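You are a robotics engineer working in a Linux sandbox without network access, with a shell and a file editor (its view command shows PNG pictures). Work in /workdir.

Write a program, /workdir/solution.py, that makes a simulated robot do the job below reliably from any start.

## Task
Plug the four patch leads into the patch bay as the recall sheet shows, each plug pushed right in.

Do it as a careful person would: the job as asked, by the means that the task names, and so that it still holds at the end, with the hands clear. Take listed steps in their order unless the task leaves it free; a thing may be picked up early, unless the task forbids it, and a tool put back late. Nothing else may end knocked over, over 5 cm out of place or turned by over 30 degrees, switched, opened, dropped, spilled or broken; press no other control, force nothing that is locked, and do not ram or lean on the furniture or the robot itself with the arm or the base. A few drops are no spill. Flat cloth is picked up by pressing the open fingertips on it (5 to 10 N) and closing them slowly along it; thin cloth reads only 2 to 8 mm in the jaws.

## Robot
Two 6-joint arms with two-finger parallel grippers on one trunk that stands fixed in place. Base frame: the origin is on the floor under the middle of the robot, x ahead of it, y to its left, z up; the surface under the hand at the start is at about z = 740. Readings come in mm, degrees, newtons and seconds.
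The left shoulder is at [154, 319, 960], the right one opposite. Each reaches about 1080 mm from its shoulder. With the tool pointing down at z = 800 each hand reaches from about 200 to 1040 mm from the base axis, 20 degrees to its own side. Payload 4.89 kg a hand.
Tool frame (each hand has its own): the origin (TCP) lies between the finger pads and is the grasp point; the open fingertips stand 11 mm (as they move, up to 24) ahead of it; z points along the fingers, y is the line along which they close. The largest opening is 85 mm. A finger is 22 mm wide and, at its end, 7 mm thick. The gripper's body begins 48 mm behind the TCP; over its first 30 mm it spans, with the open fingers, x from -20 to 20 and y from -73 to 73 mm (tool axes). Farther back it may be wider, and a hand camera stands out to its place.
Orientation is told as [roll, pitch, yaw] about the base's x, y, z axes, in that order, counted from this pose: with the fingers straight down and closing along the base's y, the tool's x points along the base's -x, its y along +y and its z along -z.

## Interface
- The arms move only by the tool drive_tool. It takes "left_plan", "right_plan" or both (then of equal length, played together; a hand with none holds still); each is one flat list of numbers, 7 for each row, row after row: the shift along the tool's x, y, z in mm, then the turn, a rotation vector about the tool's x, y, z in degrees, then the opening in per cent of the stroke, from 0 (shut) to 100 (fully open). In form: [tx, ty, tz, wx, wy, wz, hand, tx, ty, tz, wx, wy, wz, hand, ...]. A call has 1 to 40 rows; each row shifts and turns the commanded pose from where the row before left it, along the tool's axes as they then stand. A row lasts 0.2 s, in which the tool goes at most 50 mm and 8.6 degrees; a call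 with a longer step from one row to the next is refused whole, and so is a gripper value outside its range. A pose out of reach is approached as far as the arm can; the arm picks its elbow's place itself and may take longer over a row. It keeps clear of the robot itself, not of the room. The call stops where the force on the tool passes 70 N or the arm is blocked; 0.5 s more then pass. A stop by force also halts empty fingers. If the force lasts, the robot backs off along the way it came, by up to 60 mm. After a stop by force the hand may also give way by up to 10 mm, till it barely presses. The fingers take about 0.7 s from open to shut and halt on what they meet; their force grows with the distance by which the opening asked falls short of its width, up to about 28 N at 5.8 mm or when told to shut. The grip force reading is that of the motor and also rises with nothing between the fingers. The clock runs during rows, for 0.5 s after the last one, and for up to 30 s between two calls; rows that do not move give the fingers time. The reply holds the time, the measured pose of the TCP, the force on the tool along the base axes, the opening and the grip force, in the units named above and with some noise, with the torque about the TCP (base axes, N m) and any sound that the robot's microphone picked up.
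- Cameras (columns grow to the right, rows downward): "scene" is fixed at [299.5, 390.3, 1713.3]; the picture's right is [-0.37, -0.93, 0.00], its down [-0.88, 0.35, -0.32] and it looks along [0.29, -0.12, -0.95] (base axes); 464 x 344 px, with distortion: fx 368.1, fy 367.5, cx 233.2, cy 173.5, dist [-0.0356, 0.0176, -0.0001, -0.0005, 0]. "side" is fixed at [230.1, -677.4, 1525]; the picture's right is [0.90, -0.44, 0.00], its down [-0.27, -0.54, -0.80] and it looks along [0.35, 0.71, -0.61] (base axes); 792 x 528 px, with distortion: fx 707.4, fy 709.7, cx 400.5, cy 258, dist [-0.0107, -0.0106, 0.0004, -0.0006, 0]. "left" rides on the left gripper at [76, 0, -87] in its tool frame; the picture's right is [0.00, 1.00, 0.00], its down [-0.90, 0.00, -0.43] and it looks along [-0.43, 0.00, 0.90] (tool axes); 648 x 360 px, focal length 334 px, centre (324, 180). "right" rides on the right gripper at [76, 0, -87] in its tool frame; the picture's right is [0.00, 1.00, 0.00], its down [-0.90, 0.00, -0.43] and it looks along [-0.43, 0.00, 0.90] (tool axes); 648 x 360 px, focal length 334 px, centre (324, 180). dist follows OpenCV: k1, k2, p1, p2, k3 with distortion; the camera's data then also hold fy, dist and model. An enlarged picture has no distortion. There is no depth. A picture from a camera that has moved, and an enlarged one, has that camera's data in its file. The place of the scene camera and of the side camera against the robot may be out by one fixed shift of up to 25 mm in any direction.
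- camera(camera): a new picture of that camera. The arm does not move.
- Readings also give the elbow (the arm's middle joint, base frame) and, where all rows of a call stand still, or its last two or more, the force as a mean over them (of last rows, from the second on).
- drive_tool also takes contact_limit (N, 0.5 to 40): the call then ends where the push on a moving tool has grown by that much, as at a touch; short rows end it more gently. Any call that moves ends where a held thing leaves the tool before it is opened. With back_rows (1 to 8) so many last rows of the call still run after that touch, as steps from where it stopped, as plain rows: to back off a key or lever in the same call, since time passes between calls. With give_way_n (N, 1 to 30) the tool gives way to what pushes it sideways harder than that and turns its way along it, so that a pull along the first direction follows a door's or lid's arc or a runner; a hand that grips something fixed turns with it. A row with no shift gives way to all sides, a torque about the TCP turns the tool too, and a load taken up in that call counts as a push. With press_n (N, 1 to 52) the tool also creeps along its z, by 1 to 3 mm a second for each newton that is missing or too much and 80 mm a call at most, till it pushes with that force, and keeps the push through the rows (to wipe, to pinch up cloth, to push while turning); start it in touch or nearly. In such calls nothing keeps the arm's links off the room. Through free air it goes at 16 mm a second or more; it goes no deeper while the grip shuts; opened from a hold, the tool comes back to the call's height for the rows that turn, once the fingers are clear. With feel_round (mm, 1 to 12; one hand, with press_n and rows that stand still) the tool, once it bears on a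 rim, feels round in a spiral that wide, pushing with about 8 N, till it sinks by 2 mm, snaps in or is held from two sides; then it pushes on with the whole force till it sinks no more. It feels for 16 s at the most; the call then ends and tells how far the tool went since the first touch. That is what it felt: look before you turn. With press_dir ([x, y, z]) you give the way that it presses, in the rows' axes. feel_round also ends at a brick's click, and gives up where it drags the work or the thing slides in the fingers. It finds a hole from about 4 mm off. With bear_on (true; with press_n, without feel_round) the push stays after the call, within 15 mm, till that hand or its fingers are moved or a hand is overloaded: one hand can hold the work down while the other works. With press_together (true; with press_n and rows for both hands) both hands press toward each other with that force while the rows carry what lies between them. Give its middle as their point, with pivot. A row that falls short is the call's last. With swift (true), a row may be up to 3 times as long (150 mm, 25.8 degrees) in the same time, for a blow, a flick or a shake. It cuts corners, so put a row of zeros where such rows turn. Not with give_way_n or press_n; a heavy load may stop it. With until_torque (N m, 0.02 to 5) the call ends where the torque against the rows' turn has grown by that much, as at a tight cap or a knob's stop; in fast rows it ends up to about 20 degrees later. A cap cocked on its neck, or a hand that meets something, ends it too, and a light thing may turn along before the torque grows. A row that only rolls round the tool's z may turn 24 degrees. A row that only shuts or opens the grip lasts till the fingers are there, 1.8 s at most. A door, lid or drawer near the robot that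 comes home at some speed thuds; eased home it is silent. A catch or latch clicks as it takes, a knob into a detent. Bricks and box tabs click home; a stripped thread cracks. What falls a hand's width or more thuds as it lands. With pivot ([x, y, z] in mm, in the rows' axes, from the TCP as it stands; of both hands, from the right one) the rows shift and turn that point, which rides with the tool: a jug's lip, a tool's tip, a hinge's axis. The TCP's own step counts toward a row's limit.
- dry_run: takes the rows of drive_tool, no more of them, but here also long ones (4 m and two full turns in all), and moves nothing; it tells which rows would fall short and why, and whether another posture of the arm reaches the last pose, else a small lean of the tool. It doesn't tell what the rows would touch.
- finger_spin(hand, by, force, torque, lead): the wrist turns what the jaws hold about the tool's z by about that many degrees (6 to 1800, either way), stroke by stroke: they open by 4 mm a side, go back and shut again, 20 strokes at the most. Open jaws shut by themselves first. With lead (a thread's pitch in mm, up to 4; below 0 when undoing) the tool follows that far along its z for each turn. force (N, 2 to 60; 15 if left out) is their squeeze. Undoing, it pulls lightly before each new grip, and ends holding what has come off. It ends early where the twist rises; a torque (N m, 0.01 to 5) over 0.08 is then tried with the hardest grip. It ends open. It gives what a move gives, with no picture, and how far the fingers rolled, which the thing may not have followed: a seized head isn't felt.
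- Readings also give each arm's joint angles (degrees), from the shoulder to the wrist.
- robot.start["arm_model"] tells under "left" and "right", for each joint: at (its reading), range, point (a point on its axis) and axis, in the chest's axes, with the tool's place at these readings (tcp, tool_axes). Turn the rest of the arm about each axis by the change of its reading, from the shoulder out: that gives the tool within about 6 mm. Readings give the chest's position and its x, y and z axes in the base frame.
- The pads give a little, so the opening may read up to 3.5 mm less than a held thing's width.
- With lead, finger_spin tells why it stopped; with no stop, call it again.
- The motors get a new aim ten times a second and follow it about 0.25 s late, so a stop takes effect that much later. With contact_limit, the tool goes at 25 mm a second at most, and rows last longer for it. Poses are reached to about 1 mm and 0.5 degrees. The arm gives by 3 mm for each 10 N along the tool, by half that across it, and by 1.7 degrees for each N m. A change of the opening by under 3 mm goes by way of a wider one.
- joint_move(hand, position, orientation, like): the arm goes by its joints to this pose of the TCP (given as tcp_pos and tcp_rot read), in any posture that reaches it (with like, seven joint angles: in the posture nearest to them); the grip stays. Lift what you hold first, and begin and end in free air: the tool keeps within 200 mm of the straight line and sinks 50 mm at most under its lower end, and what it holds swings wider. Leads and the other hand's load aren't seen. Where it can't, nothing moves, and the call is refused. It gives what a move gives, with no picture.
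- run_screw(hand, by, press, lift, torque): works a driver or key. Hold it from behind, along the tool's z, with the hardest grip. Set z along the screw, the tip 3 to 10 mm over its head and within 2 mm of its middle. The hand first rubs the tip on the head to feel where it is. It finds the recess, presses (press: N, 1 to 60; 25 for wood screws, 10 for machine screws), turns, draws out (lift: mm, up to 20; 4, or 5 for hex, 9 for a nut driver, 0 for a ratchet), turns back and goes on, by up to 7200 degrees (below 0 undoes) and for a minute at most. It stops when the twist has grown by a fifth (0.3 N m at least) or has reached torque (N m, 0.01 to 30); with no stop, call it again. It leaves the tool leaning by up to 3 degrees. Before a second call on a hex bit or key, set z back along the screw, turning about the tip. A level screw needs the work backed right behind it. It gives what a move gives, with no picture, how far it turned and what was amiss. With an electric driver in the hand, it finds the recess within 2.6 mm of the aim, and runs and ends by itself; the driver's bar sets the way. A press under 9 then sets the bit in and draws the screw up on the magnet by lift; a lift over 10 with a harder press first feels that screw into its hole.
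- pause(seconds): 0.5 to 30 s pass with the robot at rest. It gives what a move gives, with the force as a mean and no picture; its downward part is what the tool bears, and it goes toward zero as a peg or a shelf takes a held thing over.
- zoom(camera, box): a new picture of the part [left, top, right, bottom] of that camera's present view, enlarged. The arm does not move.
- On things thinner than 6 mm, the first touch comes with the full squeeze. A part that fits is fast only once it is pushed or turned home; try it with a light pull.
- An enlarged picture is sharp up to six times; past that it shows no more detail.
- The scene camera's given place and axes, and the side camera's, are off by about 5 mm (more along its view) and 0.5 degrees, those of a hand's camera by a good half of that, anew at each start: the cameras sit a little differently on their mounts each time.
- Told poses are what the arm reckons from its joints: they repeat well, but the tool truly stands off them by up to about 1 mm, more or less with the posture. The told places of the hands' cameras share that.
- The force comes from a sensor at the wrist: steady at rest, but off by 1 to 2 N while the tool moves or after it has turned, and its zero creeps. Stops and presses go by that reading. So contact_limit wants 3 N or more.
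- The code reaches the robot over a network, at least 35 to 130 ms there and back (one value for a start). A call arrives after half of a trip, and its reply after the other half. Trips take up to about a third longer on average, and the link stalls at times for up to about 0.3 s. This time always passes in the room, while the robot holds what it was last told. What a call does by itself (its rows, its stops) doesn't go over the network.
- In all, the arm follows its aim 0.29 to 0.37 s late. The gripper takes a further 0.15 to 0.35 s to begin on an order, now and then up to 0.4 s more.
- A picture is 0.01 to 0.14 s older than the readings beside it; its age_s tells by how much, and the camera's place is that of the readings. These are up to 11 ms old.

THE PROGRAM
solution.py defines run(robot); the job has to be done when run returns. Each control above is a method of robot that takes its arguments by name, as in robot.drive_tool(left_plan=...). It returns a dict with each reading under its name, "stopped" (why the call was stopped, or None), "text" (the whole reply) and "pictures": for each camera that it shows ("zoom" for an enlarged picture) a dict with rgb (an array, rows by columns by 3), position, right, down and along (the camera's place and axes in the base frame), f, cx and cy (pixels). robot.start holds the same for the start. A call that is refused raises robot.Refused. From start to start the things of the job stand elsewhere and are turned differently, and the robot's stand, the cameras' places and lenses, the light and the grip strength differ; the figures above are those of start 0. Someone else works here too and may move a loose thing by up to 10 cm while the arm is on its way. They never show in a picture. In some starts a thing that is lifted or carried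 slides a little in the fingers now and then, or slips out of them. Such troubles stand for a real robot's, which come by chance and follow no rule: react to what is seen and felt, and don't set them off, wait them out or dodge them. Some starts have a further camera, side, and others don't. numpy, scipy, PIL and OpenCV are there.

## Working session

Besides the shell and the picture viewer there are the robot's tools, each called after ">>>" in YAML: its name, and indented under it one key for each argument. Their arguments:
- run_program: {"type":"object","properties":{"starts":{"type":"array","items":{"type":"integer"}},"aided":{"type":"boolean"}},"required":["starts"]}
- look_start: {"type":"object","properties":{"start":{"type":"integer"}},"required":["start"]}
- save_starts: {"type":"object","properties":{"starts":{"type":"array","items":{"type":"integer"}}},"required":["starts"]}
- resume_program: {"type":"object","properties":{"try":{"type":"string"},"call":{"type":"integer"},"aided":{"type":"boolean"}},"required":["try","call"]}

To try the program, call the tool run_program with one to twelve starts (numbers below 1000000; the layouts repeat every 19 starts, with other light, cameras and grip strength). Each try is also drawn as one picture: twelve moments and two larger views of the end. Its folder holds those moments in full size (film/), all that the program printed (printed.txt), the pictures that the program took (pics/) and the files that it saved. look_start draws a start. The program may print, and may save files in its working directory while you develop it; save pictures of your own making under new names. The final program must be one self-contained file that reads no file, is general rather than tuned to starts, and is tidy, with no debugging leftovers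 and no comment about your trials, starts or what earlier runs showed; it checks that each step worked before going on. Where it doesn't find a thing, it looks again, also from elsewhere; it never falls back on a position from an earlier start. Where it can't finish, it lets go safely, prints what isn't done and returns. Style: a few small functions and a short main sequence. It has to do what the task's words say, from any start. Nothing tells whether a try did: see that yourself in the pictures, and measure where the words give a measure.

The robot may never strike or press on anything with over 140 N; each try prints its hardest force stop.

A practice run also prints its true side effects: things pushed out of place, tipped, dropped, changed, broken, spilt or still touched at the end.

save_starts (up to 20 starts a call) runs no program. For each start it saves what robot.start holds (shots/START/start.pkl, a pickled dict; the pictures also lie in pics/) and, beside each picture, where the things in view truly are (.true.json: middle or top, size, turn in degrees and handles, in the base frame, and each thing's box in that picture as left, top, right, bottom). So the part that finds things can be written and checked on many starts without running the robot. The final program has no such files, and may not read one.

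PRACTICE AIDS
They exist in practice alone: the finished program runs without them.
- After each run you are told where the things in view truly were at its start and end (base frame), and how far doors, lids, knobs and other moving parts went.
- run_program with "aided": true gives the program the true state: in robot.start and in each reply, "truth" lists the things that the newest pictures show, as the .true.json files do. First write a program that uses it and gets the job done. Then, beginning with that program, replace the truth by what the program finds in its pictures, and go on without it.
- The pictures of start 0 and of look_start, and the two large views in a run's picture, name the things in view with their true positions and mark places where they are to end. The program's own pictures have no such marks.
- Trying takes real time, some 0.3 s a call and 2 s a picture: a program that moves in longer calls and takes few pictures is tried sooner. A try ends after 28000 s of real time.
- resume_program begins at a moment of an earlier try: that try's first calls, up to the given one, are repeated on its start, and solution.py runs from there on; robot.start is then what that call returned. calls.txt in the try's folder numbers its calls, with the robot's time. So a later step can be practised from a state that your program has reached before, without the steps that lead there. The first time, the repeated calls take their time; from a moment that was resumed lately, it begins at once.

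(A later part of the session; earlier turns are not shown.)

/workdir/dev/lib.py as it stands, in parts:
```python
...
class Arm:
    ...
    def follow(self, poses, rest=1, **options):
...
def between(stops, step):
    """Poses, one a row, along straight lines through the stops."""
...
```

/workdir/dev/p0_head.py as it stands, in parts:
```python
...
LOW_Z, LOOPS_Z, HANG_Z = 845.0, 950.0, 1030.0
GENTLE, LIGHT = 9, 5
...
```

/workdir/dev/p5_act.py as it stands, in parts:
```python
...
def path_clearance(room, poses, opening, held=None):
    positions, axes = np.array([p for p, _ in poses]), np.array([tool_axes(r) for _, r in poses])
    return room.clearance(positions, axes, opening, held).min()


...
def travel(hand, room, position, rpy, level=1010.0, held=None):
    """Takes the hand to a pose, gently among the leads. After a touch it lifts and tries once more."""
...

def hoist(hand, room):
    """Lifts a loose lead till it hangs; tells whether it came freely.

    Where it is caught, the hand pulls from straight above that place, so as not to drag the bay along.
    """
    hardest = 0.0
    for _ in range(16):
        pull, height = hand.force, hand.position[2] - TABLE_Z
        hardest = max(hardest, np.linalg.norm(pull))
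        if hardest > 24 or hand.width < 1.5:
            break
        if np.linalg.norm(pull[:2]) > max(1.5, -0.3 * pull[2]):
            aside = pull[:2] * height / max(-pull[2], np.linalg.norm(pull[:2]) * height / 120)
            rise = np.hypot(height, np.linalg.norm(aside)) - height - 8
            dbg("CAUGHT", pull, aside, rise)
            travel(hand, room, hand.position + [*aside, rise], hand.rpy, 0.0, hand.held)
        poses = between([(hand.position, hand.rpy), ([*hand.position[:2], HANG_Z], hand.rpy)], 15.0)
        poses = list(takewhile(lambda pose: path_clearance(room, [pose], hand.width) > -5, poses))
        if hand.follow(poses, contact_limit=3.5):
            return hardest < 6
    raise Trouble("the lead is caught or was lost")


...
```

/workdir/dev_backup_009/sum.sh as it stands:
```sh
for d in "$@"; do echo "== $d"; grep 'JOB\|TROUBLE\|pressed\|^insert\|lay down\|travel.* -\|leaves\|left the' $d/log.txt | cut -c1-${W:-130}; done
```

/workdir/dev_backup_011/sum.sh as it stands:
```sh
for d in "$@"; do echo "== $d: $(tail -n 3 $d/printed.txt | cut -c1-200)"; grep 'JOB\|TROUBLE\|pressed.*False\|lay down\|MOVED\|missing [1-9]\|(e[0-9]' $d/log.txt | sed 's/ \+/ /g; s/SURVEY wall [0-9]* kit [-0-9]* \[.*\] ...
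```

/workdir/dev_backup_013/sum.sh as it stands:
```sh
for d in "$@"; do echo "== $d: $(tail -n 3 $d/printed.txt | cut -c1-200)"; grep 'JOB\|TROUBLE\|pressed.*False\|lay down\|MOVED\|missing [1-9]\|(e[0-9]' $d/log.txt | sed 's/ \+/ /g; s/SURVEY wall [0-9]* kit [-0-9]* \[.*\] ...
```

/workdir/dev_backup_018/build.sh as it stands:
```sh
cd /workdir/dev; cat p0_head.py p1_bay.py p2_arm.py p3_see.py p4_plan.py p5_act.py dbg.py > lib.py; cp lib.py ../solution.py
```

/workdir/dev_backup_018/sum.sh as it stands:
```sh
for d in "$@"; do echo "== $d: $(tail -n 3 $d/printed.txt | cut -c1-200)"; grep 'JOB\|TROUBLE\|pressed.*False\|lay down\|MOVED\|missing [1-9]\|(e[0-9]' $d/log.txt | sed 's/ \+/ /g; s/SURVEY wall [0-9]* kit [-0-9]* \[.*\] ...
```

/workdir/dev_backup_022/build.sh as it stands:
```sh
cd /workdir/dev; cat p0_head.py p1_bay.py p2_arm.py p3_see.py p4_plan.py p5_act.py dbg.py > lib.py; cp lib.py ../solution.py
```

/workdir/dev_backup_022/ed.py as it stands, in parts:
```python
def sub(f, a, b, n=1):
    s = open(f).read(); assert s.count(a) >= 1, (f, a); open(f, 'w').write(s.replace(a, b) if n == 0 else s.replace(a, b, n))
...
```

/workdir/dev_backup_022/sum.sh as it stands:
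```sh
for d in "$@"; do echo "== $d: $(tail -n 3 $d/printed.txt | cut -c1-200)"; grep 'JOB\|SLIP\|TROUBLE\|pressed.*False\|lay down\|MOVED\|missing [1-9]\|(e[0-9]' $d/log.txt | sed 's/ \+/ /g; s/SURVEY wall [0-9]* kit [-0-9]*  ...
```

```bash
cd /workdir/dev && cat p4_plan.py dbg.py sum.sh ed.py
```

```text
# ---------------------------------------------------------------- planning

def triad(first, second):
    third = unit(np.cross(first, second))
    return np.column_stack([first, np.cross(third, first), third])


def tool_for(held, plug, back):
    """The tool's position and axes that bring the held plug to the pose of plug, from the side back."""
    axes = triad(plug.way, back) @ triad(held.way, -UP).T
    return plug.centre - axes @ held.centre, axes


def hold(colour, slant, depth):
    """A plug in the tool's axes: its pin slants ahead on the camera's side, depth within the fingertips."""
    sin, cos = np.sin(np.radians(slant)), np.cos(np.radians(slant))
    inset = min(11.0, depth / max(2 * abs(sin), 1e-6))
    middle = np.array([(inset - 11) * np.sign(sin * cos), 0, 24 - (depth - inset * abs(sin)) / abs(cos)])
    return Plug(colour, middle + GRIP_BACK * np.array([cos, 0, sin]), [cos, 0, sin])


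def slant_of(held):
    return np.degrees(np.arctan2(held.way[2], held.way[0]))


class Room:
    """What is known of the table: the bay, the wall, the leads, and which jacks hold their plugs."""

    def __init__(self, bay):
        self.bay, self.home = bay, bay.origin.copy()
        self.wall, self.kit = bay.origin[1] + 400, bay.origin[1] - 180
        self.views, self.loose, self.clouds = [], [], {}
        self.filled, self.seated, self.doubted = set(), set(), []
        self.tried = {colour: [] for colour in SHEET}
        self.laid, self.missed, self.pushed = Counter(), Counter(), Counter()

    def plug_in(self, jack, height=0.0):
        colour = next(colour for colour, jacks in SHEET.items() if jack in jacks)
        return Plug(colour, self.bay.to_base(JACKS[LABELS.index(jack)] + UP * (BODY_LENGTH / 2 + height)), -UP)

    def without(self, jack):
        room = copy(self)
        room.filled = self.filled - {jack}
        return room

    def tied(self, colour):
        """The jacks that hold a plug of that lead."""
        return [jack for jack in SHEET[colour] if jack in self.filled]

    def lane(self, colour):
        """How far ahead of its jack a plug starts its straight way in."""
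        return 100.0 if self.tied(colour) else 200.0

    def clearance(self, positions, axes, opening, held=None):
        """For each tool pose, the room that hand and arm have to everything but the loose leads."""
        hand = hand_spheres(opening)
        if held:
            hand = np.vstack([hand, np.column_stack([held.at([-10, 10, 25, 40]), [8, 8, 4, 4]])])
        arm, spare = arm_spheres(positions, axes)
        centres = np.concatenate([positions[:, None] + hand[:, :3] @ axes.transpose(0, 2, 1), arm], 1)
        radii = np.concatenate([hand[:, 3], np.full(arm.shape[1], 54.0)])
        x, y, z = np.moveaxis(centres - [0, 0, TABLE_Z], -1, 0)
        floor = z - 26 * (np.arange(len(radii)) >= len(hand))  # the wrist's housings stand out below
        local = self.bay.from_base(centres)
        outside = np.concatenate([abs(local[..., :2]) - BAY_HALF - 2, local[..., 2:] - 0.5], -1)
        gaps = [np.linalg.norm(np.maximum(outside, 0), axis=-1) + np.minimum(outside.max(-1), 0),
                np.where(floor > radii, floor + 20, floor), self.wall - 8 - y, np.maximum(y - self.kit, z - 70),
                0.86 * (self.home[0] + 85 + 0.6 * z - x)]
        for jack in self.filled:
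            offset = centres - self.plug_in(jack).centre
            offset[..., 2] = np.maximum(offset[..., 2] - 22, 0)
            gaps.append(np.linalg.norm(offset, axis=-1) - BODY_RADIUS)
        self.why = (np.array(gaps) - radii, spare)  # dbg
        return np.minimum((np.min(gaps, 0) - radii).min(1), spare)

    def crowding(self, positions, axes, opening, plug, colours):
        """For each tool pose, how deep the hand reaches into those leads, apart from plug itself."""
        points = [np.zeros((1, 3))] + [self.plug_in(jack).at(np.arange(-65, -30, 5.0)) for jack in self.filled]
        for colour in colours:
            plugs = [other.at(np.arange(-15, 46, 5.0)) for other in self.loose if other.colour == colour]
            lead = np.concatenate([self.clouds[colour], *plugs])
            apart = cKDTree(plug.at(np.arange(-60, 46, 3.0))).query(lead)[0] > 14 * (colour == plug.colour)
            points.append(lead[apart])
        between_jaws = [[x, y, 22, 2] for x in (-7, 0, 7) for y in (-9, 9)]
        hand = np.vstack([between_jaws, hand_spheres(opening)])
        centres = positions[:, None] + hand[:, :3] @ axes.transpose(0, 2, 1)
        gaps = cKDTree(np.concatenate(points)).query(centres, distance_upper_bound=60)[0] - hand[:, 3]
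        return np.clip(3 - gaps, 0, 8) @ np.where(np.arange(len(hand)) < len(between_jaws), 0.4, 0.025)

    def repeats(self, positions, axes, colour):
        """For each tool pose, how often one like it has been tried with that lead."""
        return sum((np.linalg.norm(positions - p, axis=1) < 30) & ((axes * a).sum((1, 2)) > 2.8)
                   for p, a in self.tried[colour])


class Grasp:
    """One way to take a plug, or a piece of its cable. A skew grasp turns it straight as the fingers shut."""

    def __init__(self, part, slant, skew, roll, depth):
        level = UP if abs(part.way[2]) < 0.95 else np.array([-1.0, 0, 0])
        self.back = turn(part.way, roll) @ triad(part.way, level)[:, 1]
        way = turn(self.back, skew) @ part.way
        self.held = hold(part.colour, slant, depth)
        straight = Plug(part.colour, part.at(-GRIP_BACK) + GRIP_BACK * way, way)
        self.position, self.axes = tool_for(self.held, straight, self.back)
        self.plug, self.style, self.direct, self.on_cable = part, (slant, skew, roll, depth), False, False
        self.opening = OPENING + 0.45 * abs(skew) + 6 * (depth > 12)
        self.cost = (0.03 * abs(min(abs(slant), abs(180 - slant)) - 48) + 0.005 * abs(roll) + 0.3 * (8.5 - depth)
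                     + (0.03 + 0.1 * abs(part.way[2])) * abs(skew))


def best_insertion(room, held, jack):
    """The side from which the held plug best goes into the jack, and what that costs."""
    if not 28 < slant_of(held) < 70:  # any flatter, the wrist would sag onto the table
        return None, np.inf
    backs = np.array([-turn(UP, room.bay.yaw + azimuth)[:, 0] for azimuth in AZIMUTHS])
    positions, axes = map(np.array, zip(*[tool_for(held, room.plug_in(jack), back) for back in backs]))
    others = [colour for colour in SHEET if colour != held.colour]
    gap, cost = np.inf, 0.012 * abs(AZIMUTHS) + room.repeats(positions + UP * HOVER, axes, held.colour)
    for up, out in [(0, 0), (20, 0), (25, 25), (60, 60)] + [(HOVER, d) for d in (0, 25, 50, room.lane(held.colour))]:
        shifted = positions + UP * up + backs * out
        gap = np.minimum(gap, room.clearance(shifted, axes, OPENING, held if up == HOVER else None))
        cost = cost + 0.2 * room.crowding(shifted, axes, OPENING, held, others)
    cost = np.where(gap > 0, cost + 0.1 * np.maximum(5 - gap, 0), np.inf)
    return backs[cost.argmin()], cost.min()


def free_grasps(room, part, skews, depths):
    """The grasps that hand and arm have room for, with what stands in their way added to their cost."""
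    rolls = (0, 8, -8) + (25, -25, 45, -45, 70, -70, 100, -100, 140, -140, 180) * (int(part.centre[2]) > TABLE_Z + 12)
    grasps = [Grasp(part, *style) for style in product((-30, 0, 22, 35, 45, 55, 155, 180, 210), skews, rolls, depths)]
    grasps = [g for g in grasps if g.axes[2, 2] < -0.5 and abs(tool_rpy(g.axes)[2]) < 172]
    for opening, group in groupby(sorted(grasps, key=lambda g: g.opening), key=lambda g: g.opening):
        group = list(group)
        positions, axes, backs = (np.array([getattr(g, k) for g in group]) for k in ("position", "axes", "back"))
        gaps = np.min([room.clearance(positions + backs * d, axes, opening) for d in (0, 30, APPROACH)], 0)
        costs = 2 * room.repeats(positions, axes, part.colour) + 0.1 * np.maximum(5 - gaps, 0)
        for distance, share in ((0, 1.0), (20, 0.3), (50, 0.3)):
            costs += share * room.crowding(positions + backs * distance, axes, opening, part, SHEET)
        unskewed = map(np.array, zip(*[tool_for(g.held, part, g.back) for g in group]))
        costs += 2 * room.crowding(*unskewed, 2 * BODY_RADIUS, part, [part.colour]) ** 2
        for grasp, gap, cost in zip(group, gaps, costs):
            if gap > 0:
                grasp.cost += cost
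                yield grasp


def cable_grasps(room, plug):
    """Grasps on the cable, by which to draw out a plug that the fingers can't get at."""
    path = trace_cable(room.views, plug, 26)
    for k in range(3, 13 if room.tied(plug.colour) else 26, 3):
        piece = Plug(plug.colour, np.maximum(path[k], UP * (TABLE_Z + 3)), path[k - 2] - path[k + 2])
        for grasp in free_grasps(room, piece, (0,), (14.0, 7.0, 2.5)):
            grasp.held = Plug(plug.colour, (plug.centre - grasp.position) @ grasp.axes, plug.way @ grasp.axes)
            grasp.plug, grasp.on_cable, grasp.cost = plug, True, grasp.cost + 8 + 0.1 * k + 3 * room.laid[plug.colour]
            yield grasp


def bend(room, grasp):
    """1 where the loose lead curls to the left of the plug's pin, seen from the hand; -1 to the right; else 0."""
    others = [plug.centre - grasp.plug.centre for plug in room.loose if plug.colour == grasp.plug.colour]
    return np.sign(np.cross(grasp.plug.way, sum(others)) @ grasp.back) if len(others) == 2 else 0


def kinks(room, grasp):
    """Whether the lead would curl away from its second jack, if this plug went into the first."""
    first, second = (JACKS[LABELS.index(jack)] for jack in SHEET[grasp.plug.colour])
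    return (second - first)[1] * bend(room, grasp) > 0


def best_grasp(room, plug, jack):
    """The cheapest grasp, or None; one that doesn't lead into the jack costs a stop on the table."""
    inserting = {s: best_insertion(room, hold(plug.colour, s, 6.3), jack)[1] for s in (35, 45, 55)}
    grasps = list(free_grasps(room, plug, (0, 15, -15, 30, -30), (11.0, 8.5, 6.3, 4.0)))
    for grasp in grasps:
        onward = inserting.get(grasp.style[0], np.inf) if grasp.style[3] > 5 else np.inf
        direct = 0.5 * min(onward, 5) + 9 * kinks(room, grasp) if onward < np.inf else np.inf
        with_stop = 5 + 2 * kinks(room, grasp) + 3 * (len(room.tied(plug.colour)) + room.laid[plug.colour])
        grasp.direct, grasp.cost = direct < with_stop, grasp.cost + min(direct, with_stop)
    if all(grasp.cost > 8 for grasp in grasps):
        grasps += cable_grasps(room, plug)
    return min(grasps, key=lambda grasp: grasp.cost, default=None)


def pulling_grasp(room, jack):
    """A grasp to pull out a plug that won't go home and to lay it down, or None."""
    grasps = free_grasps(room.without(jack), room.plug_in(jack, 4), (0,), (8.5, 6.3))
    return min(grasps, key=lambda grasp: grasp.cost, default=None)


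def dangles(held):
    """Whether the lead is held so far from its plug that both its ends hang down."""
    return np.linalg.norm(held.centre) > 90


def free_spot(room, held, curl):
    """Where to put the held plug down: propped before the bay if its lead is tied, else flat, curling toward the bay."""
    if room.tied(held.colour):
        places = [[-115, y, 28 - BAY_HEIGHT] for y in range(-40, 41, 20)]
        spots = [Plug(held.colour, room.bay.to_base(place), room.bay.axes @ [-4, 0, -3]) for place in places]
    else:
        spots = [Plug(held.colour, [*room.home[:2] + [x, 25 - curl * y], TABLE_Z + BODY_RADIUS], [0, -curl, 0])
                 for x, y in product((-165,) if dangles(held) else (-205, -185), (75, 100, 125))]
    others = [room.clouds[colour] for colour in SHEET if colour != held.colour]
    others.append(room.bay.grid(np.arange(-56, 57, 8), np.arange(-110, 111, 10)).reshape(-1, 3))
    others = cKDTree(np.concatenate(others)[:, :2])

    def cost(spot):
        poses = tool_for(held, spot, UP), tool_for(hold(held.colour, 45, 6.3), spot, UP)
        positions, axes = map(np.array, zip(*poses))
        cramped = max(-room.clearance(positions + UP * 3, axes, 40).min(), 0)
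        free = others.query(spot.at([0, 30] if room.tied(held.colour) else [-240, -120, 0, 30])[:, :2])[0]
        return cramped + 0.05 * np.maximum(100 - free, 0).sum() + np.linalg.norm(spot.centre - room.home) / 150

    return min(spots, key=cost)


def settled(room, plug):
    """A plug that lies almost flat on the table does lie flat; on a tied lead it may well be raised a little."""
    if abs(plug.at([-15, 15])[:, 2] - TABLE_Z - BODY_RADIUS).max() < (2.5 if room.tied(plug.colour) else 4.5):
        return Plug(plug.colour, [*plug.centre[:2], TABLE_Z + BODY_RADIUS], plug.way * [1, 1, 0], plug.quality)
    return plug


def lead_jobs(room, colour, jack):
    """The ways to go on with a lead, each a cost, a jack and a grasp.

    Where its second plug can't be taken well, one way is to pull the first and put it in anew.
    """
    grasps = [best_grasp(room, settled(room, plug), jack) for plug in room.loose if plug.colour == colour]
    jobs = [(grasp.cost + 16 * (1 - grasp.plug.quality), jack, grasp) for grasp in grasps if grasp]
    for first in room.tied(colour) if all(job[0] > 20 for job in jobs) and (jobs or room.missed[colour] > 1) else []:
        grasp = best_grasp(room.without(first), room.plug_in(first), first)
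        jobs += [(grasp.cost + 11, first, grasp)] if grasp else []
    for c, j, g in jobs: dbg("  option", g.plug, j, g.style, g.direct, g.on_cable, round(c, 2))
    return jobs


def next_job(room):
    """The jack to fill next and the grasp for it. A front jack waits for the one behind it."""
    best = (np.inf, None, None)
    for rank, jack in enumerate(ORDER):
        colour, behind = room.plug_in(jack).colour, LABELS[LABELS.index(jack) % 5]
        waits = jack != behind and not {behind, SHEET[colour][0]} <= room.seated
        if jack not in room.filled and not waits and 12 * rank < best[0]:
            for cost, *job in lead_jobs(room, colour, jack):
                best = min(best, (12 * rank + cost, *job), key=lambda entry: entry[0])
    return best[1:]


import pickle
np.set_printoptions(precision=1, suppress=True, linewidth=220)
DBG = dict(truth=[], n=0)
def dbg(*a):
    with open('log.txt', 'a') as f: print(*a, file=f)
def dbg_log(a, options):
    r = a.reply
    extra = [l for l in r['text'].split('\n') if not l.startswith(('left', 'right', 'chest', 'time', 'stops so far'))]
    dbg('   .', r['time'], a.side[0], a.position, a.rpy, 'F', a.force, 'w', a.width, r[a.side + '_gripper_force'], [k for k in options], (r['stopped'] or '')[:200], [e[:300] for e in extra if not e.startswith('stopped')] or '')
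def dbg_picture(a, r):
    DBG['truth'] = r.get('truth', []); DBG['n'] += 1
    DBG.setdefault('recent', []).append(DBG['truth'])
    pic = list(r['pictures'].values())[0]
    with open('data.pkl', 'ab') as f:
        pickle.dump(dict(n=DBG['n'], truth=DBG['truth'], position=a.position, rpy=a.rpy, width=a.width, mount=a.mount, pic={k: v for k, v in pic.items() if k != 'rgb'}), f)
    dbg('   picture', DBG['n'])
def dbg_true(tr):
    out = []
    for col in SHEET:
        L = [t for t in tr if t['name'] == col + ' patch lead']
        for t in tr:
            if t['name'] == col + ' plug' and L:
                c = np.array(t['centre']); ends = [e for e in L[0]['corners'] if abs(np.linalg.norm(c - e) - 34) < 2.5]
                if ends:
                    e = min(ends, key=lambda e: abs(np.degrees(np.arccos(unit(np.array(e) - c)[2])) - t['tilt']) / 3 + abs(np.linalg.norm(c - e) - 34))
                    out.append(Plug(col, c - 9.5 * unit(c - e), c - e))
    return out
def dbg_plugs(hand, room):
    out = []
    for tr in DBG['recent'][-4:][::-1]:
        out += [p for p in dbg_true(tr) if all(np.linalg.norm(p.centre - q.centre) > 6 for q in out)]
    return [p for p in out if all(np.linalg.norm(p.centre - room.plug_in(j).centre) > 10 for j in room.seated)]
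def dbg_near(hand, plug):
    P = [p for p in dbg_true(DBG['truth']) if p.colour == plug.colour and np.linalg.norm(p.centre - plug.centre) < 30]
    return min(P, key=lambda p: np.linalg.norm(p.centre - plug.centre)) if P else plug
def dbg_held(hand, before, seen):
    p = dbg_near(hand, Plug(seen.colour, hand.position + hand.axes @ seen.centre, hand.axes @ seen.way, -1))
    t = Plug(p.colour, (p.centre - hand.position) @ hand.axes, p.way @ hand.axes, p.quality)
    ang = lambda p: np.degrees(np.arctan2(p.way[2], p.way[0])); tw = np.cross([0, 1, 0], seen.way)
    d, e = seen.at(44.5) - before.at(44.5), t.at(44.5) - seen.at(44.5)
    dbg("watch", DBG['n'], before, hand.position, hand.rpy, hand.width)
    dbg("SLIP" if np.linalg.norm(d) > 5 else "held", DBG['n'], f"az {hand.rpy[2]:.0f} pitch {ang(seen) - ang(before):.1f} tip {d @ tw:.1f} {d @ seen.way:.1f} q{seen.quality:.2f}", f"| err {ang(t) - ang(seen):.1f} {e @ tw:.1f} {e @ seen.way:.1f} y {e[1]:.1f}" if t.quality > 0 else "")
def dbg_survey(hand, room):
    T = []
    for tr in DBG['recent'][-4:][::-1]:
        T += [(t['name'][0], np.array(t['centre'])) for t in tr if t['name'].endswith(' plug') and all(np.linalg.norm(np.array(t['centre']) - q) > 4 for _, q in T)]
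    err = lambda p: min([np.linalg.norm(p.at(9.5) - q) for c, q in T if c == p.colour[0]] + [99])
    dbg("SURVEY wall", round(room.wall), "kit", round(room.kit), sorted(room.seated), sorted(room.filled - room.seated), ' '.join(f"{p.colour[0]}{p.quality * 100:.0f}" + (f"(e{err(p):.0f})" if T and err(p) > 6 else '') for p in room.loose), 'missing', 8 - len(room.filled) - len(room.loose))
    dbg("   loose", room.loose)
def dbg_route(room, route, routes, gap):
    g, spare = room.why; k = np.unravel_index(g.argmin(), g.shape)
    dbg("travel", [i for i, r in enumerate(routes) if r is route][0], round(gap, 1), *(["TIGHT", "spare", round(spare.min()), spare.argmin(), (['bay', 'table', 'wall', 'kit', 'sheet'] + ['plug'] * 8)[k[0]], round(g.min()), 'row', k[1], 'of', g.shape[1], 'sphere', k[2] - g.shape[2]] if gap < -3 else []))
for d in "$@"; do echo "== $d: $(tail -n 3 $d/printed.txt | cut -c1-200) $(grep -o 'arm so far: [0-9]* N' $d/log.txt | tail -1)"; grep 'JOB\|CAUGHT\|SLIP\|TROUBLE\|pressed.*False\|lay down\|MOVED\|missing [1-9]\|(e[0-9]' $d/log.txt | sed 's/ \+/ /g; s/SURVEY wall [0-9]* kit [-0-9]* \[.*\] \[.*\] /  seen /' | cut -c1-${W:-110}; done
def sub(f, a, b, n=1):
    s = open(f).read(); assert s.count(a) >= 1, (f, a); open(f, 'w').write(s.replace(a, b) if n == 0 else s.replace(a, b, n))
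def tail(f, a, b):
    s = open(f).read(); open(f, 'w').write(s[:s.index(a)] + b)
def func(f, name, b):
    import re
    s = open(f).read(); m = re.search(r'^(def|class) ' + name + r'\b.*?(?=^\S|\Z)(?<=\n)', s, re.S | re.M)
    i = m.start(); n = re.search(r'\n\n\n(?=\S)|\Z', s[i:]); open(f, 'w').write(s[:i] + b.strip('\n') + (s[i + n.start():] or '\n'))
```

```bash
cd /workdir/dev && python3 - <<'E'
from ed import *
sub('p5_act.py', '''def hoist(hand, room):''', '''def advance(hand, room, position, limit):
    """Moves straight toward position as far as the arm has room; tells whether nothing held it."""
    poses = between([(hand.position, hand.rpy), (position, hand.rpy)], 15.0)
    poses = takewhile(lambda pose: path_clearance(room, [pose], hand.width) > -5, poses)
    return hand.follow(poses, contact_limit=limit)


def hoist(hand, room):''')
sub('p5_act.py', '''            travel(hand, room, hand.position + [*aside, rise], hand.rpy, 0.0, hand.held)
        poses = between([(hand.position, hand.rpy), ([*hand.position[:2], HANG_Z], hand.rpy)], 15.0)
        poses = list(takewhile(lambda pose: path_clearance(room, [pose], hand.width) > -5, poses))
        if hand.follow(poses, contact_limit=3.5):
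''', '''            advance(hand, room, hand.position + [*aside, rise], LIGHT)
        if advance(hand, room, [*hand.position[:2], HANG_Z], 3.5):
''')
E
sh build.sh && python3 -c "import lib"
```

```text
(no output)
```

>>> run_program:
  starts: [5,14,0,3,11]
  aided: true

```text
start 5: the program ran to its end; ended at 1476 s after 519 calls; force stops 0; side effects: none; picture: runs/023_start5/film.png
truly, at the start (base frame, mm): red patch lead middle [664.0, 267.0, 745.0]; red plug middle [551.0, 294.0, 747.0], turned -29.0 degrees; red plug middle [571.0, 332.0, 747.0], turned -1.0 degrees; yellow patch lead middle [813.0, 480.0, 744.0]; yellow plug middle [722.0, 408.0, 747.0], turned -91.0 degrees; yellow plug middle [701.0, 451.0, 747.0], turned 131.0 degrees; blue patch lead middle [625.0, 310.0, 744.0]; blue plug middle [637.0, 196.0, 747.0], turned 136.0 degrees; blue plug middle [588.0, 200.0, 748.0], turned -135.0 degrees; green patch lead middle [506.0, 124.0, 744.0]; green plug middle [570.0, 29.0, 747.0], turned -25.0 degrees; green plug middle [526.0, 11.0, 747.0], turned -26.0 degrees; slider cap middle [590.0, -100.0, 747.0], turned -90.0 degrees; thumb nut middle [525.0, -100.0, 747.0], turned 90.0 degrees; thumb nut middle [590.0, -155.0, 747.0], turned 90.0 degrees; oscillator module middle [720.0, -100.0, 763.0], turned -90.0 degrees
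truly, at the end (base frame, mm): red patch lead middle [704.0, 242.0, 877.0]; red plug middle [698.0, 194.0, 796.0], turned 38.0 degrees; red plug middle [737.0, 236.0, 796.0], turned -158.0 degrees; yellow patch lead middle [704.0, 165.0, 841.0]; yellow plug middle [713.0, 84.0, 796.0], turned 63.0 degrees; yellow plug middle [742.0, 200.0, 796.0], turned 60.0 degrees; blue patch lead middle [770.0, 134.0, 871.0]; blue plug middle [703.0, 157.0, 796.0], turned 30.0 degrees; blue plug middle [747.0, 163.0, 796.0], turned 9.0 degrees; green patch lead middle [749.0, 159.0, 850.0]; green plug middle [757.0, 90.0, 796.0], turned 8.0 degrees; green plug middle [643.0, 137.0, 762.0], turned -15.0 degrees; knob middle [590.0, -210.0, 748.0], turned -90.0 degrees; envelope module middle [720.0, -185.0, 763.0], turned -90.0 degrees; thumb nut middle [590.0, -155.0, 747.0], turned 90.0 degrees; thumb nut middle [525.0, -210.0, 747.0], turned 90.0 degrees
Not done: no plug is home in ECHO

start 14: the program ran to its end; ended at 1484 s after 444 calls; force stops 0; side effects: none; picture: runs/023_start14/film.png
truly, at the start (base frame, mm): red patch lead middle [794.0, 302.0, 744.0]; red plug middle [681.0, 275.0, 747.0], turned -114.0 degrees; red plug middle [680.0, 323.0, 747.0], turned -129.0 degrees; yellow patch lead middle [740.0, 487.0, 744.0]; yellow plug middle [661.0, 402.0, 747.0], turned -82.0 degrees; yellow plug middle [634.0, 441.0, 747.0], turned 140.0 degrees; blue patch lead middle [693.0, 223.0, 754.0]; blue plug middle [679.0, 165.0, 747.0], turned 149.0 degrees; blue plug middle [641.0, 194.0, 747.0], turned -83.0 degrees; green patch lead middle [638.0, 115.0, 744.0]; green plug middle [670.0, 5.0, 747.0], turned -25.0 degrees; green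 plug middle [625.0, 22.0, 747.0], turned 170.0 degrees; thumb nut middle [575.0, -100.0, 747.0], turned 90.0 degrees; slider cap middle [640.0, -100.0, 747.0], turned -90.0 degrees; knob middle [575.0, -155.0, 748.0], turned -90.0 degrees; thumb nut middle [640.0, -155.0, 747.0], turned 90.0 degrees
truly, at the end (base frame, mm): red patch lead middle [794.0, 298.0, 744.0]; red plug middle [682.0, 265.0, 747.0], turned -148.0 degrees; red plug middle [680.0, 323.0, 747.0], turned -104.0 degrees; yellow patch lead middle [637.0, 141.0, 745.0]; yellow plug middle [706.0, 248.0, 751.0], turned -75.0 degrees; yellow plug middle [636.0, 234.0, 750.0], turned -52.0 degrees; blue patch lead middle [801.0, 124.0, 862.0]; blue plug middle [822.0, 136.0, 796.0], turned -121.0 degrees; blue plug middle [779.0, 127.0, 796.0], turned -177.0 degrees; green patch lead middle [641.0, 99.0, 755.0]; green plug middle [587.0, 22.0, 747.0], turned 175.0 degrees; green plug middle [542.0, 79.0, 747.0], turned 138.0 degrees; synth case middle [770.0, -365.0, 770.0], turned -90.0 degrees; knob middle [640.0, -210.0, 748.0], turned -90.0 degrees; envelope module middle [770.0, -185.0, 763.0], turned -90.0 degrees; power board middle [635.0, -365.0, 747.0], turned -88.0 degrees
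Not done: no plug is home in AMP, BASS, CH 3, MIC, COMP, ECHO

start 0: the program ran to its end; ended at 759 s after 272 calls; force stops 0; side effects: none; picture: runs/023_start0/film.png
truly, at the start (base frame, mm): red patch lead middle [734.0, 390.0, 744.0]; red plug middle [623.0, 363.0, 748.0], turned -152.0 degrees; red plug middle [619.0, 410.0, 747.0], turned 114.0 degrees; yellow patch lead middle [792.0, 533.0, 744.0]; yellow plug middle [694.0, 473.0, 747.0], turned -98.0 degrees; yellow plug middle [677.0, 518.0, 747.0], turned 124.0 degrees; blue patch lead middle [584.0, 335.0, 744.0]; blue plug middle [596.0, 221.0, 747.0], turned -119.0 degrees; blue plug middle [548.0, 226.0, 747.0], turned 156.0 degrees; green patch lead middle [537.0, 201.0, 744.0]; green plug middle [528.0, 85.0, 747.0], turned -67.0 degrees; green plug middle [482.0, 99.0, 747.0], turned -105.0 degrees; slider cap middle [540.0, -50.0, 747.0], turned -90.0 degrees; thumb nut middle [475.0, -50.0, 747.0], turned 90.0 degrees; oscillator module middle [670.0, -50.0, 763.0], turned -90.0 degrees; thumb nut middle [540.0, -105.0, 747.0], turned 90.0 degrees
truly, at the end (base frame, mm): red patch lead middle [757.0, 249.0, 871.0]; red plug middle [689.0, 230.0, 796.0], turned 80.0 degrees; red plug middle [724.0, 275.0, 796.0], turned 12.0 degrees; yellow patch lead middle [725.0, 183.0, 841.0]; yellow plug middle [711.0, 121.0, 796.0], turned -6.0 degrees; yellow plug middle [732.0, 239.0, 796.0], turned -35.0 degrees; blue patch lead middle [765.0, 171.0, 867.0]; blue plug middle [697.0, 193.0, 796.0], turned 42.0 degrees; blue plug middle [739.0, 202.0, 796.0], turned 13.0 degrees; green patch lead middle [755.0, 204.0, 864.0]; green plug middle [754.0, 130.0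, 796.0], turned 16.0 degrees; green plug middle [681.0, 266.0, 796.0], turned -26.0 degrees; envelope module middle [670.0, -135.0, 763.0], turned -90.0 degrees; knob middle [540.0, -160.0, 748.0], turned -90.0 degrees; synth case middle [670.0, -315.0, 770.0], turned -90.0 degrees; thumb nut middle [540.0, -105.0, 747.0], turned 90.0 degrees
All four leads are plugged in.

start 3: the program ran to its end; ended at 658 s after 252 calls; force stops 0; side effects: none; picture: runs/023_start3/film.png
truly, at the start (base frame, mm): red patch lead middle [841.0, 304.0, 744.0]; red plug middle [726.0, 308.0, 747.0], turned -130.0 degrees; red plug middle [737.0, 355.0, 747.0], turned -144.0 degrees; yellow patch lead middle [786.0, 416.0, 744.0]; yellow plug middle [671.0, 404.0, 747.0], turned -124.0 degrees; yellow plug middle [676.0, 452.0, 747.0], turned 99.0 degrees; blue patch lead middle [656.0, 216.0, 744.0]; blue plug middle [683.0, 104.0, 747.0], turned -139.0 degrees; blue plug middle [635.0, 103.0, 748.0], turned -116.0 degrees; green patch lead middle [615.0, 103.0, 744.0]; green plug middle [661.0, -5.0, 747.0], turned -39.0 degrees; green plug middle [614.0, 0.0, 747.0], turned -137.0 degrees; thumb nut middle [575.0, -100.0, 747.0], turned 90.0 degrees; knob middle [575.0, -155.0, 748.0], turned -90.0 degrees; slider cap middle [640.0, -100.0, 747.0], turned -90.0 degrees; thumb nut middle [640.0, -155.0, 747.0], turned 90.0 degrees
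truly, at the end (base frame, mm): red patch lead middle [852.0, 172.0, 868.0]; red plug middle [779.0, 167.0, 796.0], turned 51.0 degrees; red plug middle [825.0, 202.0, 796.0], turned -3.0 degrees; yellow patch lead middle [831.0, 96.0, 893.0]; yellow plug middle [773.0, 56.0, 796.0], turned -18.0 degrees; yellow plug middle [823.0, 165.0, 796.0], turned -18.0 degrees; blue patch lead middle [835.0, 89.0, 865.0]; blue plug middle [777.0, 130.0, 796.0], turned 15.0 degrees; blue plug middle [821.0, 128.0, 796.0], turned 6.0 degrees; green patch lead middle [808.0, 146.0, 855.0]; green plug middle [817.0, 54.0, 796.0], turned -7.0 degrees; green plug middle [780.0, 204.0, 796.0], turned -77.0 degrees; synth case middle [770.0, -365.0, 770.0], turned -90.0 degrees; knob middle [640.0, -210.0, 748.0], turned -90.0 degrees; envelope module middle [770.0, -185.0, 763.0], turned -90.0 degrees; power board middle [635.0, -365.0, 747.0], turned -88.0 degrees
All four leads are plugged in.

start 11: the program ran to its end; ended at 747 s after 272 calls; force stops 0; side effects: none; picture: runs/023_start11/film.png
truly, at the start (base frame, mm): red patch lead middle [881.0, 336.0, 744.0]; red plug middle [768.0, 327.0, 747.0], turned -106.0 degrees; red plug middle [773.0, 374.0, 747.0], turned 135.0 degrees; yellow patch lead middle [757.0, 413.0, 744.0]; yellow plug middle [643.0, 398.0, 747.0], turned -115.0 degrees; yellow plug middle [647.0, 446.0, 747.0], turned 98.0 degrees; blue patch lead middle [616.0, 129.0, 751.0]; blue plug middle [687.0, 40.0, 747.0], turned -151.0 degrees; blue plug middle [644.0, 18.0, 747.0], turned -149.0 degrees; green patch lead middle [613.0, 220.0, 744.0]; green plug middle [591.0, 107.0, 747.0], turned -60.0 degrees;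 green plug middle [547.0, 126.0, 747.0], turned -75.0 degrees; thumb nut middle [575.0, -100.0, 747.0], turned 90.0 degrees; slider cap middle [640.0, -100.0, 747.0], turned -90.0 degrees; knob middle [575.0, -155.0, 748.0], turned -90.0 degrees; thumb nut middle [640.0, -155.0, 747.0], turned 90.0 degrees
truly, at the end (base frame, mm): red patch lead middle [845.0, 168.0, 867.0]; red plug middle [790.0, 189.0, 796.0], turned 31.0 degrees; red plug middle [838.0, 221.0, 796.0], turned -5.0 degrees; yellow patch lead middle [849.0, 113.0, 882.0]; yellow plug middle [778.0, 78.0, 796.0], turned 5.0 degrees; yellow plug middle [834.0, 184.0, 796.0], turned -17.0 degrees; blue patch lead middle [846.0, 116.0, 872.0]; blue plug middle [786.0, 152.0, 796.0], turned 15.0 degrees; blue plug middle [830.0, 147.0, 796.0], turned -6.0 degrees; green patch lead middle [834.0, 153.0, 871.0]; green plug middle [822.0, 74.0, 796.0], turned -6.0 degrees; green plug middle [794.0, 226.0, 796.0], turned -28.0 degrees; envelope module middle [770.0, -185.0, 763.0], turned -90.0 degrees; knob middle [640.0, -210.0, 748.0], turned -90.0 degrees; synth case middle [770.0, -365.0, 770.0], turned -90.0 degrees; thumb nut middle [640.0, -155.0, 747.0], turned 90.0 degrees
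All four leads are plugged in.
```

```bash
cd /workdir; W=130 sh dev/sum.sh runs/023_*
```

```text
== runs/023_start0: All four leads are plugged in. 
JOB KEYS <blue [549.5 236.9 747. ] [-10. -99. -0.] q0.99> (45, 0, 0, 6.3) True False 0.8
JOB CH 1 <blue [638.8 144.6 768.5] [-80. 13. -58.] q0.98> (45, 0, 0, 11.0) True False -0.2
JOB AMP <green [531.1 95.5 747. ] [-29. -96. 0.] q1.00> (45, 0, 0, 6.3) True False 0.8
JOB BASS <yellow [690. 521.5 747. ] [-96. -29. -0.] q0.93> (-30, 0, -8, 4.0) False False 7.8
lay down at <yellow [512.4 147.3 747. ] [ 0. -100. 0.] q1.00>
JOB BASS <yellow [523. 165.1 747. ] [ 21. -98. 0.] q0.99> (45, 0, 0, 6.3) True False 1.1
JOB CH 3 <yellow [631.2 266.2 768.2] [-62. 53. -58.] q0.96> (55, 15, -45, 8.5) True False 4.6
JOB MIC <red [632.2 404.2 747. ] [-99. -15. 0.] q0.96> (45, 0, 0, 6.3) True False 1.4
JOB COMP <red [566.3 218. 760.1] [-92. -1. -40.] q0.97> (45, 0, 0, 11.0) True False -0.6
JOB ECHO <green [631.5 168. 768.8] [-69. -43. -59.] q1.00> (45, 0, 8, 11.0) True False -0.1
== runs/023_start11: All four leads are plugged in. 
JOB KEYS <blue [638.8 28. 747. ] [ 44. -90. -0.] q0.99> (45, 0, 0, 6.3) True False 0.8
JOB CH 1 <blue [712.8 117.1 768.4] [-77. 26. -58.] q0.99> (35, 0, -8, 11.0) True False -0.3
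JOB AMP <green [594.3 116.3 747. ] [-38. -92. 0.] q1.00> (45, 0, 0, 6.3) True False 0.9
JOB BASS <yellow [655.1 396.7 747. ] [-99. 11. -0.] q0.93> (55, 0, 25, 14.0) False True 8.8
TROUBLE the plug didn't come up with the fingers
  seen r97 r97 y97 y85(e10) g100 missing 0
JOB BASS <yellow [666. 444.8 747. ] [-100. 8. -0.] q0.85> (55, -15, 0, 6.3) True False 2.4
SLIP 40 az -36 pitch -2.5 tip 1.8 7.7 q0.99 | err 1.2 -0.2 -0.9 y -1.2
JOB CH 3 <yellow [724.3 209.6 765.6] [-56. 65. -52.] q0.90> (35, 0, -25, 11.0) True False 0.8
JOB MIC <red [784.4 372.6 747. ] [-100. 8. 0.] q0.98> (35, 0, 0, 6.3) True False 1.8
JOB COMP <red [679.1 247.2 759.6] [-90. 21. -38.] q0.99> (45, 0, 0, 11.0) True False -0.6
JOB ECHO <green [729.9 160.6 768.4] [-81. -4. -59.] q1.00> (35, 0, 8, 11.0) True False -0.1
TROUBLE no entry
== runs/023_start14: Not done: no plug is home in AMP, BASS, CH 3, MIC, COMP, ECHO 
JOB KEYS <blue [687.2 173.6 747. ] [-59. -81. -0.] q0.96> (210, 0, 0, 6.3) False False 6.6
lay down at <blue [595.9 231.2 747. ] [ 0. 100. 0.] q1.00>
TROUBLE the hand was stopped on its way
  seen r96 r96 y97 b98 b97 g99 g97 missing 1
JOB KEYS <blue [618.8 68. 750. ] [67. 72. 21.] q0.98> (210, 0, -8, 6.3) False False 6.9
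lay down at <blue [595.9 231.2 747. ] [ 0. 100. 0.] q1.00>
  seen r96 r95 y97 y95(e6) b95 b87 g100 g99 missing 0
JOB KEYS <blue [657. 179.2 751.2] [ 82. 55. -18.] q0.87> (35, 0, 0, 11.0) True False 3.6
SLIP 22 az 12 pitch -15.2 tip 10.4 -1.5 q0.66 
lay down at <blue [595.9 31.2 747. ] [ 0. -100. 0.] q1.00>
  seen r96 r95 y97 y94 b92 b90 g96 g85(e19) missing 0
JOB KEYS <blue [654.3 73.3 747. ] [ 81. -59. 0.] q0.92> (35, 0, 0, 6.3) True False 3.1
SLIP 28 az 12 pitch 6.1 tip -10.2 4.4 q0.18 
TROUBLE no entry
SLIP 30 az -18 pitch -20.4 tip 17.0 2.1 q0.81 
lay down at <blue [595.9 231.2 747. ] [ 0. 100. 0.] q1.00>
JOB KEYS <blue [596.1 229.2 747. ] [ -2. 100. 0.] q0.95> (55, 0, 0, 6.3) True False 5.2
  seen r97 r96 y97 g98 g96 missing 2
JOB AMP <green [679.4 24.1 747. ] [-42. -91. 0.] q0.98> (45, 0, 0, 7.0) False True 11.2
lay down at <green [635.9 56.2 747. ] [ 0. -100. 0.] q1.00>
  seen r96 r95 y97 y93 g100 g71(e20) missing 1
JOB KEYS <blue [822.5 135.7 805.6] [ -0. -0. -100.] q1.00> (45, 0, 0, 11.0) True False -0.5
SLIP 48 az -18 pitch -14.0 tip 10.6 -0.0 q0.72 | err -2.3 2.3 0.4 y -0.0
  seen r96 r95 y97 y95 g100 missing 2
JOB KEYS <blue [822.5 135.7 805.6] [ -0. -0. -100.] q1.00> (45, 0, 45, 11.0) True False -0.3
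TROUBLE the plug didn't come up with the fingers
  seen r95 r95 y93 y92 b80 missing 2
JOB push home KEYS 0.0
  seen r93 r92 y93 y93 b76(e11) missing 2
JOB push home KEYS 0.0
  seen r94 r94 y91 y90 missing 3
JOB BASS <yellow [646.2 448.3 747. ] [-84. -54. -0.] q0.90> (210, 0, -8, 4.0) False False 8.7
CAUGHT [ 1.4 -0.7 -0.1] [107.3 -53.7] 48.5303633613955
lay down at <yellow [615.9 31.2 747. ] [ 0. -100. 0.] q1.00>
  seen r97 r87 y100 y90 missing 3
JOB KEYS <blue [822.5 135.7 805.6] [ -0. -0. -100.] q1.00> (55, 0, -70, 11.0) True False 0.7
  seen r96 r86 y100 y91 b97 missing 2
JOB CH 1 <blue [815.3 105.2 806.4] [-95. -14. -27.] q0.97> (35, 30, -25, 8.5) True False 9.6
SLIP 85 az 12 pitch -23.9 tip 15.5 9.0 q0.60 | err 0.5 -0.4 0.6 y -0.2
lay down at <blue [692.4 88.2 768.1] [-78. -16. -60.] q1.00>
  seen r96 r86 y100 y90 b84 missing 2
JOB CH 1 <blue [747. 87. 785.9] [ 9. 1. -100.] q0.84> (45, -15, 0, 6.3) True False 3.1
SLIP 91 az 11 pitch -11.2 tip 10.1 1.9 q0.61 | err 1.8 -1.5 0.0 y -2.0
  seen r96 r87 y99 y92 missing 2
JOB BASS <yellow [626.4 42.4 747. ] [ 8. -100. 0.] q0.99> (45, 0, 0, 6.3) True False 1.0
TROUBLE the hand was stopped on its way
  seen r96 y98 y98 g100 missing 2
JOB AMP <green [534.9 76.9 747. ] [ 83. -55. 0.] q1.00> (35, 0, 0, 6.3) True False 1.5
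SLIP 105 az 12 pitch 9.5 tip -21.2 0.9 q0.75 | err -1.1 0.8 3.9 y 14.4
TROUBLE no entry
SLIP 108 az -18 pitch -25.0 tip 24.6 4.3 q0.13 
TROUBLE no entry
lay down at <green [595.9 31.2 747. ] [ 0. -100. 0.] q1.00>
  seen r95 y99 y96 g100 g100 missing 1
== runs/023_start3: All four leads are plugged in. 
JOB KEYS <blue [634.1 114.6 747. ] [ 0. -100. 0.] q1.00> (45, 30, 0, 6.3) True False 1.9
SLIP 12 az -3 pitch -1.1 tip 1.7 5.5 q0.84 | err -0.8 0.1 0.2 y 1.6
JOB CH 1 <blue [720.6 100.1 769. ] [-74. 30. -60.] q1.00> (45, 0, -25, 11.0) True False 0.4
JOB AMP <green [670.2 25.5 747. ] [ 14. -99. 0.] q1.00> (45, 0, 0, 6.3) True False 0.8
JOB BASS <yellow [689. 450.8 747. ] [-99. 13. -0.] q0.91> (35, -30, 0, 6.3) True False 4.8
SLIP 37 az -33 pitch -1.9 tip -0.2 7.2 q1.00 | err 0.0 -0.7 -0.2 y -3.0
JOB CH 3 <yellow [726.2 193.5 767.6] [-67. 48. -57.] q0.97> (45, 0, -25, 11.0) True False 0.8
JOB MIC <red [749.1 352.4 747. ] [-97. 23. 0.] q0.98> (35, 0, 0, 6.3) True False 2.6
JOB COMP <red [677.2 201.4 759.3] [-92. 11. -37.] q0.99> (35, 0, 0, 11.0) True False -0.4
JOB ECHO <green [720.9 131.8 768.1] [-81. -12. -58.] q1.00> (35, 0, 8, 11.0) True False 0.1
== runs/023_start5: Not done: no plug is home in ECHO 
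JOB KEYS <blue [589.1 208.6 747. ] [-10. -99. 0.] q0.98> (35, 0, 0, 6.3) True False 1.1
JOB CH 1 <blue [654.1 131.7 769.2] [-73. 34. -60.] q0.98> (35, 0, -8, 11.0) True False -0.3
SLIP 20 az -3 pitch -3.0 tip 3.6 4.7 q0.81 | err -1.9 0.3 -0.6 y 1.3
JOB AMP <green [568.6 34.8 747. ] [ 37. -93. 0.] q1.00> (45, 0, 0, 6.3) True False 0.8
JOB BASS <yellow [709.9 454.3 747. ] [-90. -43. -0.] q0.93> (-30, 0, -8, 4.0) False False 7.0
lay down at <yellow [537.3 117.7 747. ] [ 0. -100. 0.] q1.00>
JOB BASS <yellow [542.7 130.3 747. ] [ 15. -99. 0.] q0.99> (55, 0, 0, 6.3) True False 1.3
TROUBLE the hand was stopped on its way
JOB BASS <yellow [608.1 307.4 747. ] [-84. -55. -0.] q0.98> (-30, 0, 0, 6.3) False False 9.4
lay down at <yellow [537.3 117.7 747. ] [ 0. -100. 0.] q1.00>
JOB BASS <yellow [539.7 116.9 747. ] [-20. -98. 0.] q0.98> (55, -15, 0, 6.3) True False 10.9
JOB MIC <red [595.4 352.6 747. ] [-80. 60. -0.] q0.97> (45, 15, 0, 6.3) True False 1.5
CAUGHT [ 3. -3.4 -4.1] [ 69.5 -78.8] 38.64501590047834
TROUBLE the lead is caught or was lost
BAY MOVED [742.3 167.7 790.4] -2.7214028986386265 -> [732.4 161.8 790. ] 4.695822156590744
JOB MIC <red [541.8 218.5 747. ] [-99. 12. 0.] q1.00> (35, 0, 0, 6.3) True False 1.6
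CAUGHT [ 3.2 -0.4 -2.7] [108.2 -13.5] 42.923358454180345
CAUGHT [-1.6 0.6 -3.3] [-65.5 24.6] 9.03819116278683
CAUGHT [ 1.5 -0.6 -4.8] [ 53.5 -21.4] 1.4312781287843848
CAUGHT [-1.5 0.7 -4.4] [-60.9 28.4] 4.213607302495802
TROUBLE the lead is caught or was lost
BAY MOVED [732.4 161.8 790. ] 4.695822156590744 -> [726. 156.8 790. ] 9.39648347841412
  seen r98 r97 g99 missing 1
JOB MIC <red [545.2 332.4 747. ] [-99. 17. -0.] q0.98> (45, 0, 0, 6.3) True False 1.7
CAUGHT [ 2.1 -1.8 -2.4] [ 83.2 -71.3] 42.005429882034406
CAUGHT [-1.5 -0.8 -4.2] [-59.9 -31.9] 5.216528982798252
SLIP 70 az 9 pitch -32.8 tip 26.9 11.7 q0.67 | err -1.7 1.2 -2.3 y 0.1
lay down at <red [537.3 92.7 747. ] [ 0. -100. 0.] q1.00>
  seen r100 r97 y90(e7) g100 missing 0
JOB CH 3 <yellow [614.1 254.7 753.9] [-95. -18. -25.] q0.90> (35, 0, 25, 8.5) True False 4.1
SLIP 76 az 9 pitch 1.0 tip -7.2 5.6 q0.89 | err -1.9 1.2 -2.2 y -7.2
TROUBLE no entry
SLIP 79 az -20 pitch 5.0 tip -5.3 -3.4 q1.00 | err 0.5 -1.5 -1.5 y 0.1
lay down at <yellow [614.1 98.5 768. ] [-79. -13. -60.] q1.00>
BAY MOVED [721. 156.8 790. ] 9.39648347841412 -> [725.4 159.1 790. ] 8.589894363289265
JOB CH 3 <yellow [620.5 139.7 771.9] [-65. -57. -50.] q0.93> (45, 0, 8, 11.0) True False 0.1
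SLIP 85 az -21 pitch 4.5 tip -7.3 3.5 q0.96 | err 1.3 -2.2 -1.5 y -0.0
JOB MIC <red [614.5 81.7 747. ] [ 4. -100. 0.] q0.97> (210, 0, 0, 6.3) False False 11.2
lay down at <red [537.3 267.7 747. ] [ 0. 100. 0.] q1.00>
TROUBLE the hand was stopped on its way
  seen r96 r91(e8) g100 missing 0
JOB MIC <red [570.1 12.2 747. ] [87. 50. -0.] q0.91> (45, 0, -45, 14.0) False True 10.8
TROUBLE the plug didn't come up with the fingers
  seen g100 missing 2
JOB MIC <red [571.3 14.4 751.3] [77. 60. 20.] q0.97> (-30, 0, -8, 8.5) False False 9.5
lay down at <red [537.3 117.7 747. ] [ 0. -100. 0.] q1.00>
TROUBLE the hand was stopped on its way
JOB MIC <red [537.8 224. 749.3] [-72. -66. 22.] q0.97> (35, 0, 0, 6.3) True False 1.9
JOB COMP <red [623.2 179.7 759.2] [-88. 29. -37.] q0.97> (35, 0, -25, 11.0) True False 2.7
```

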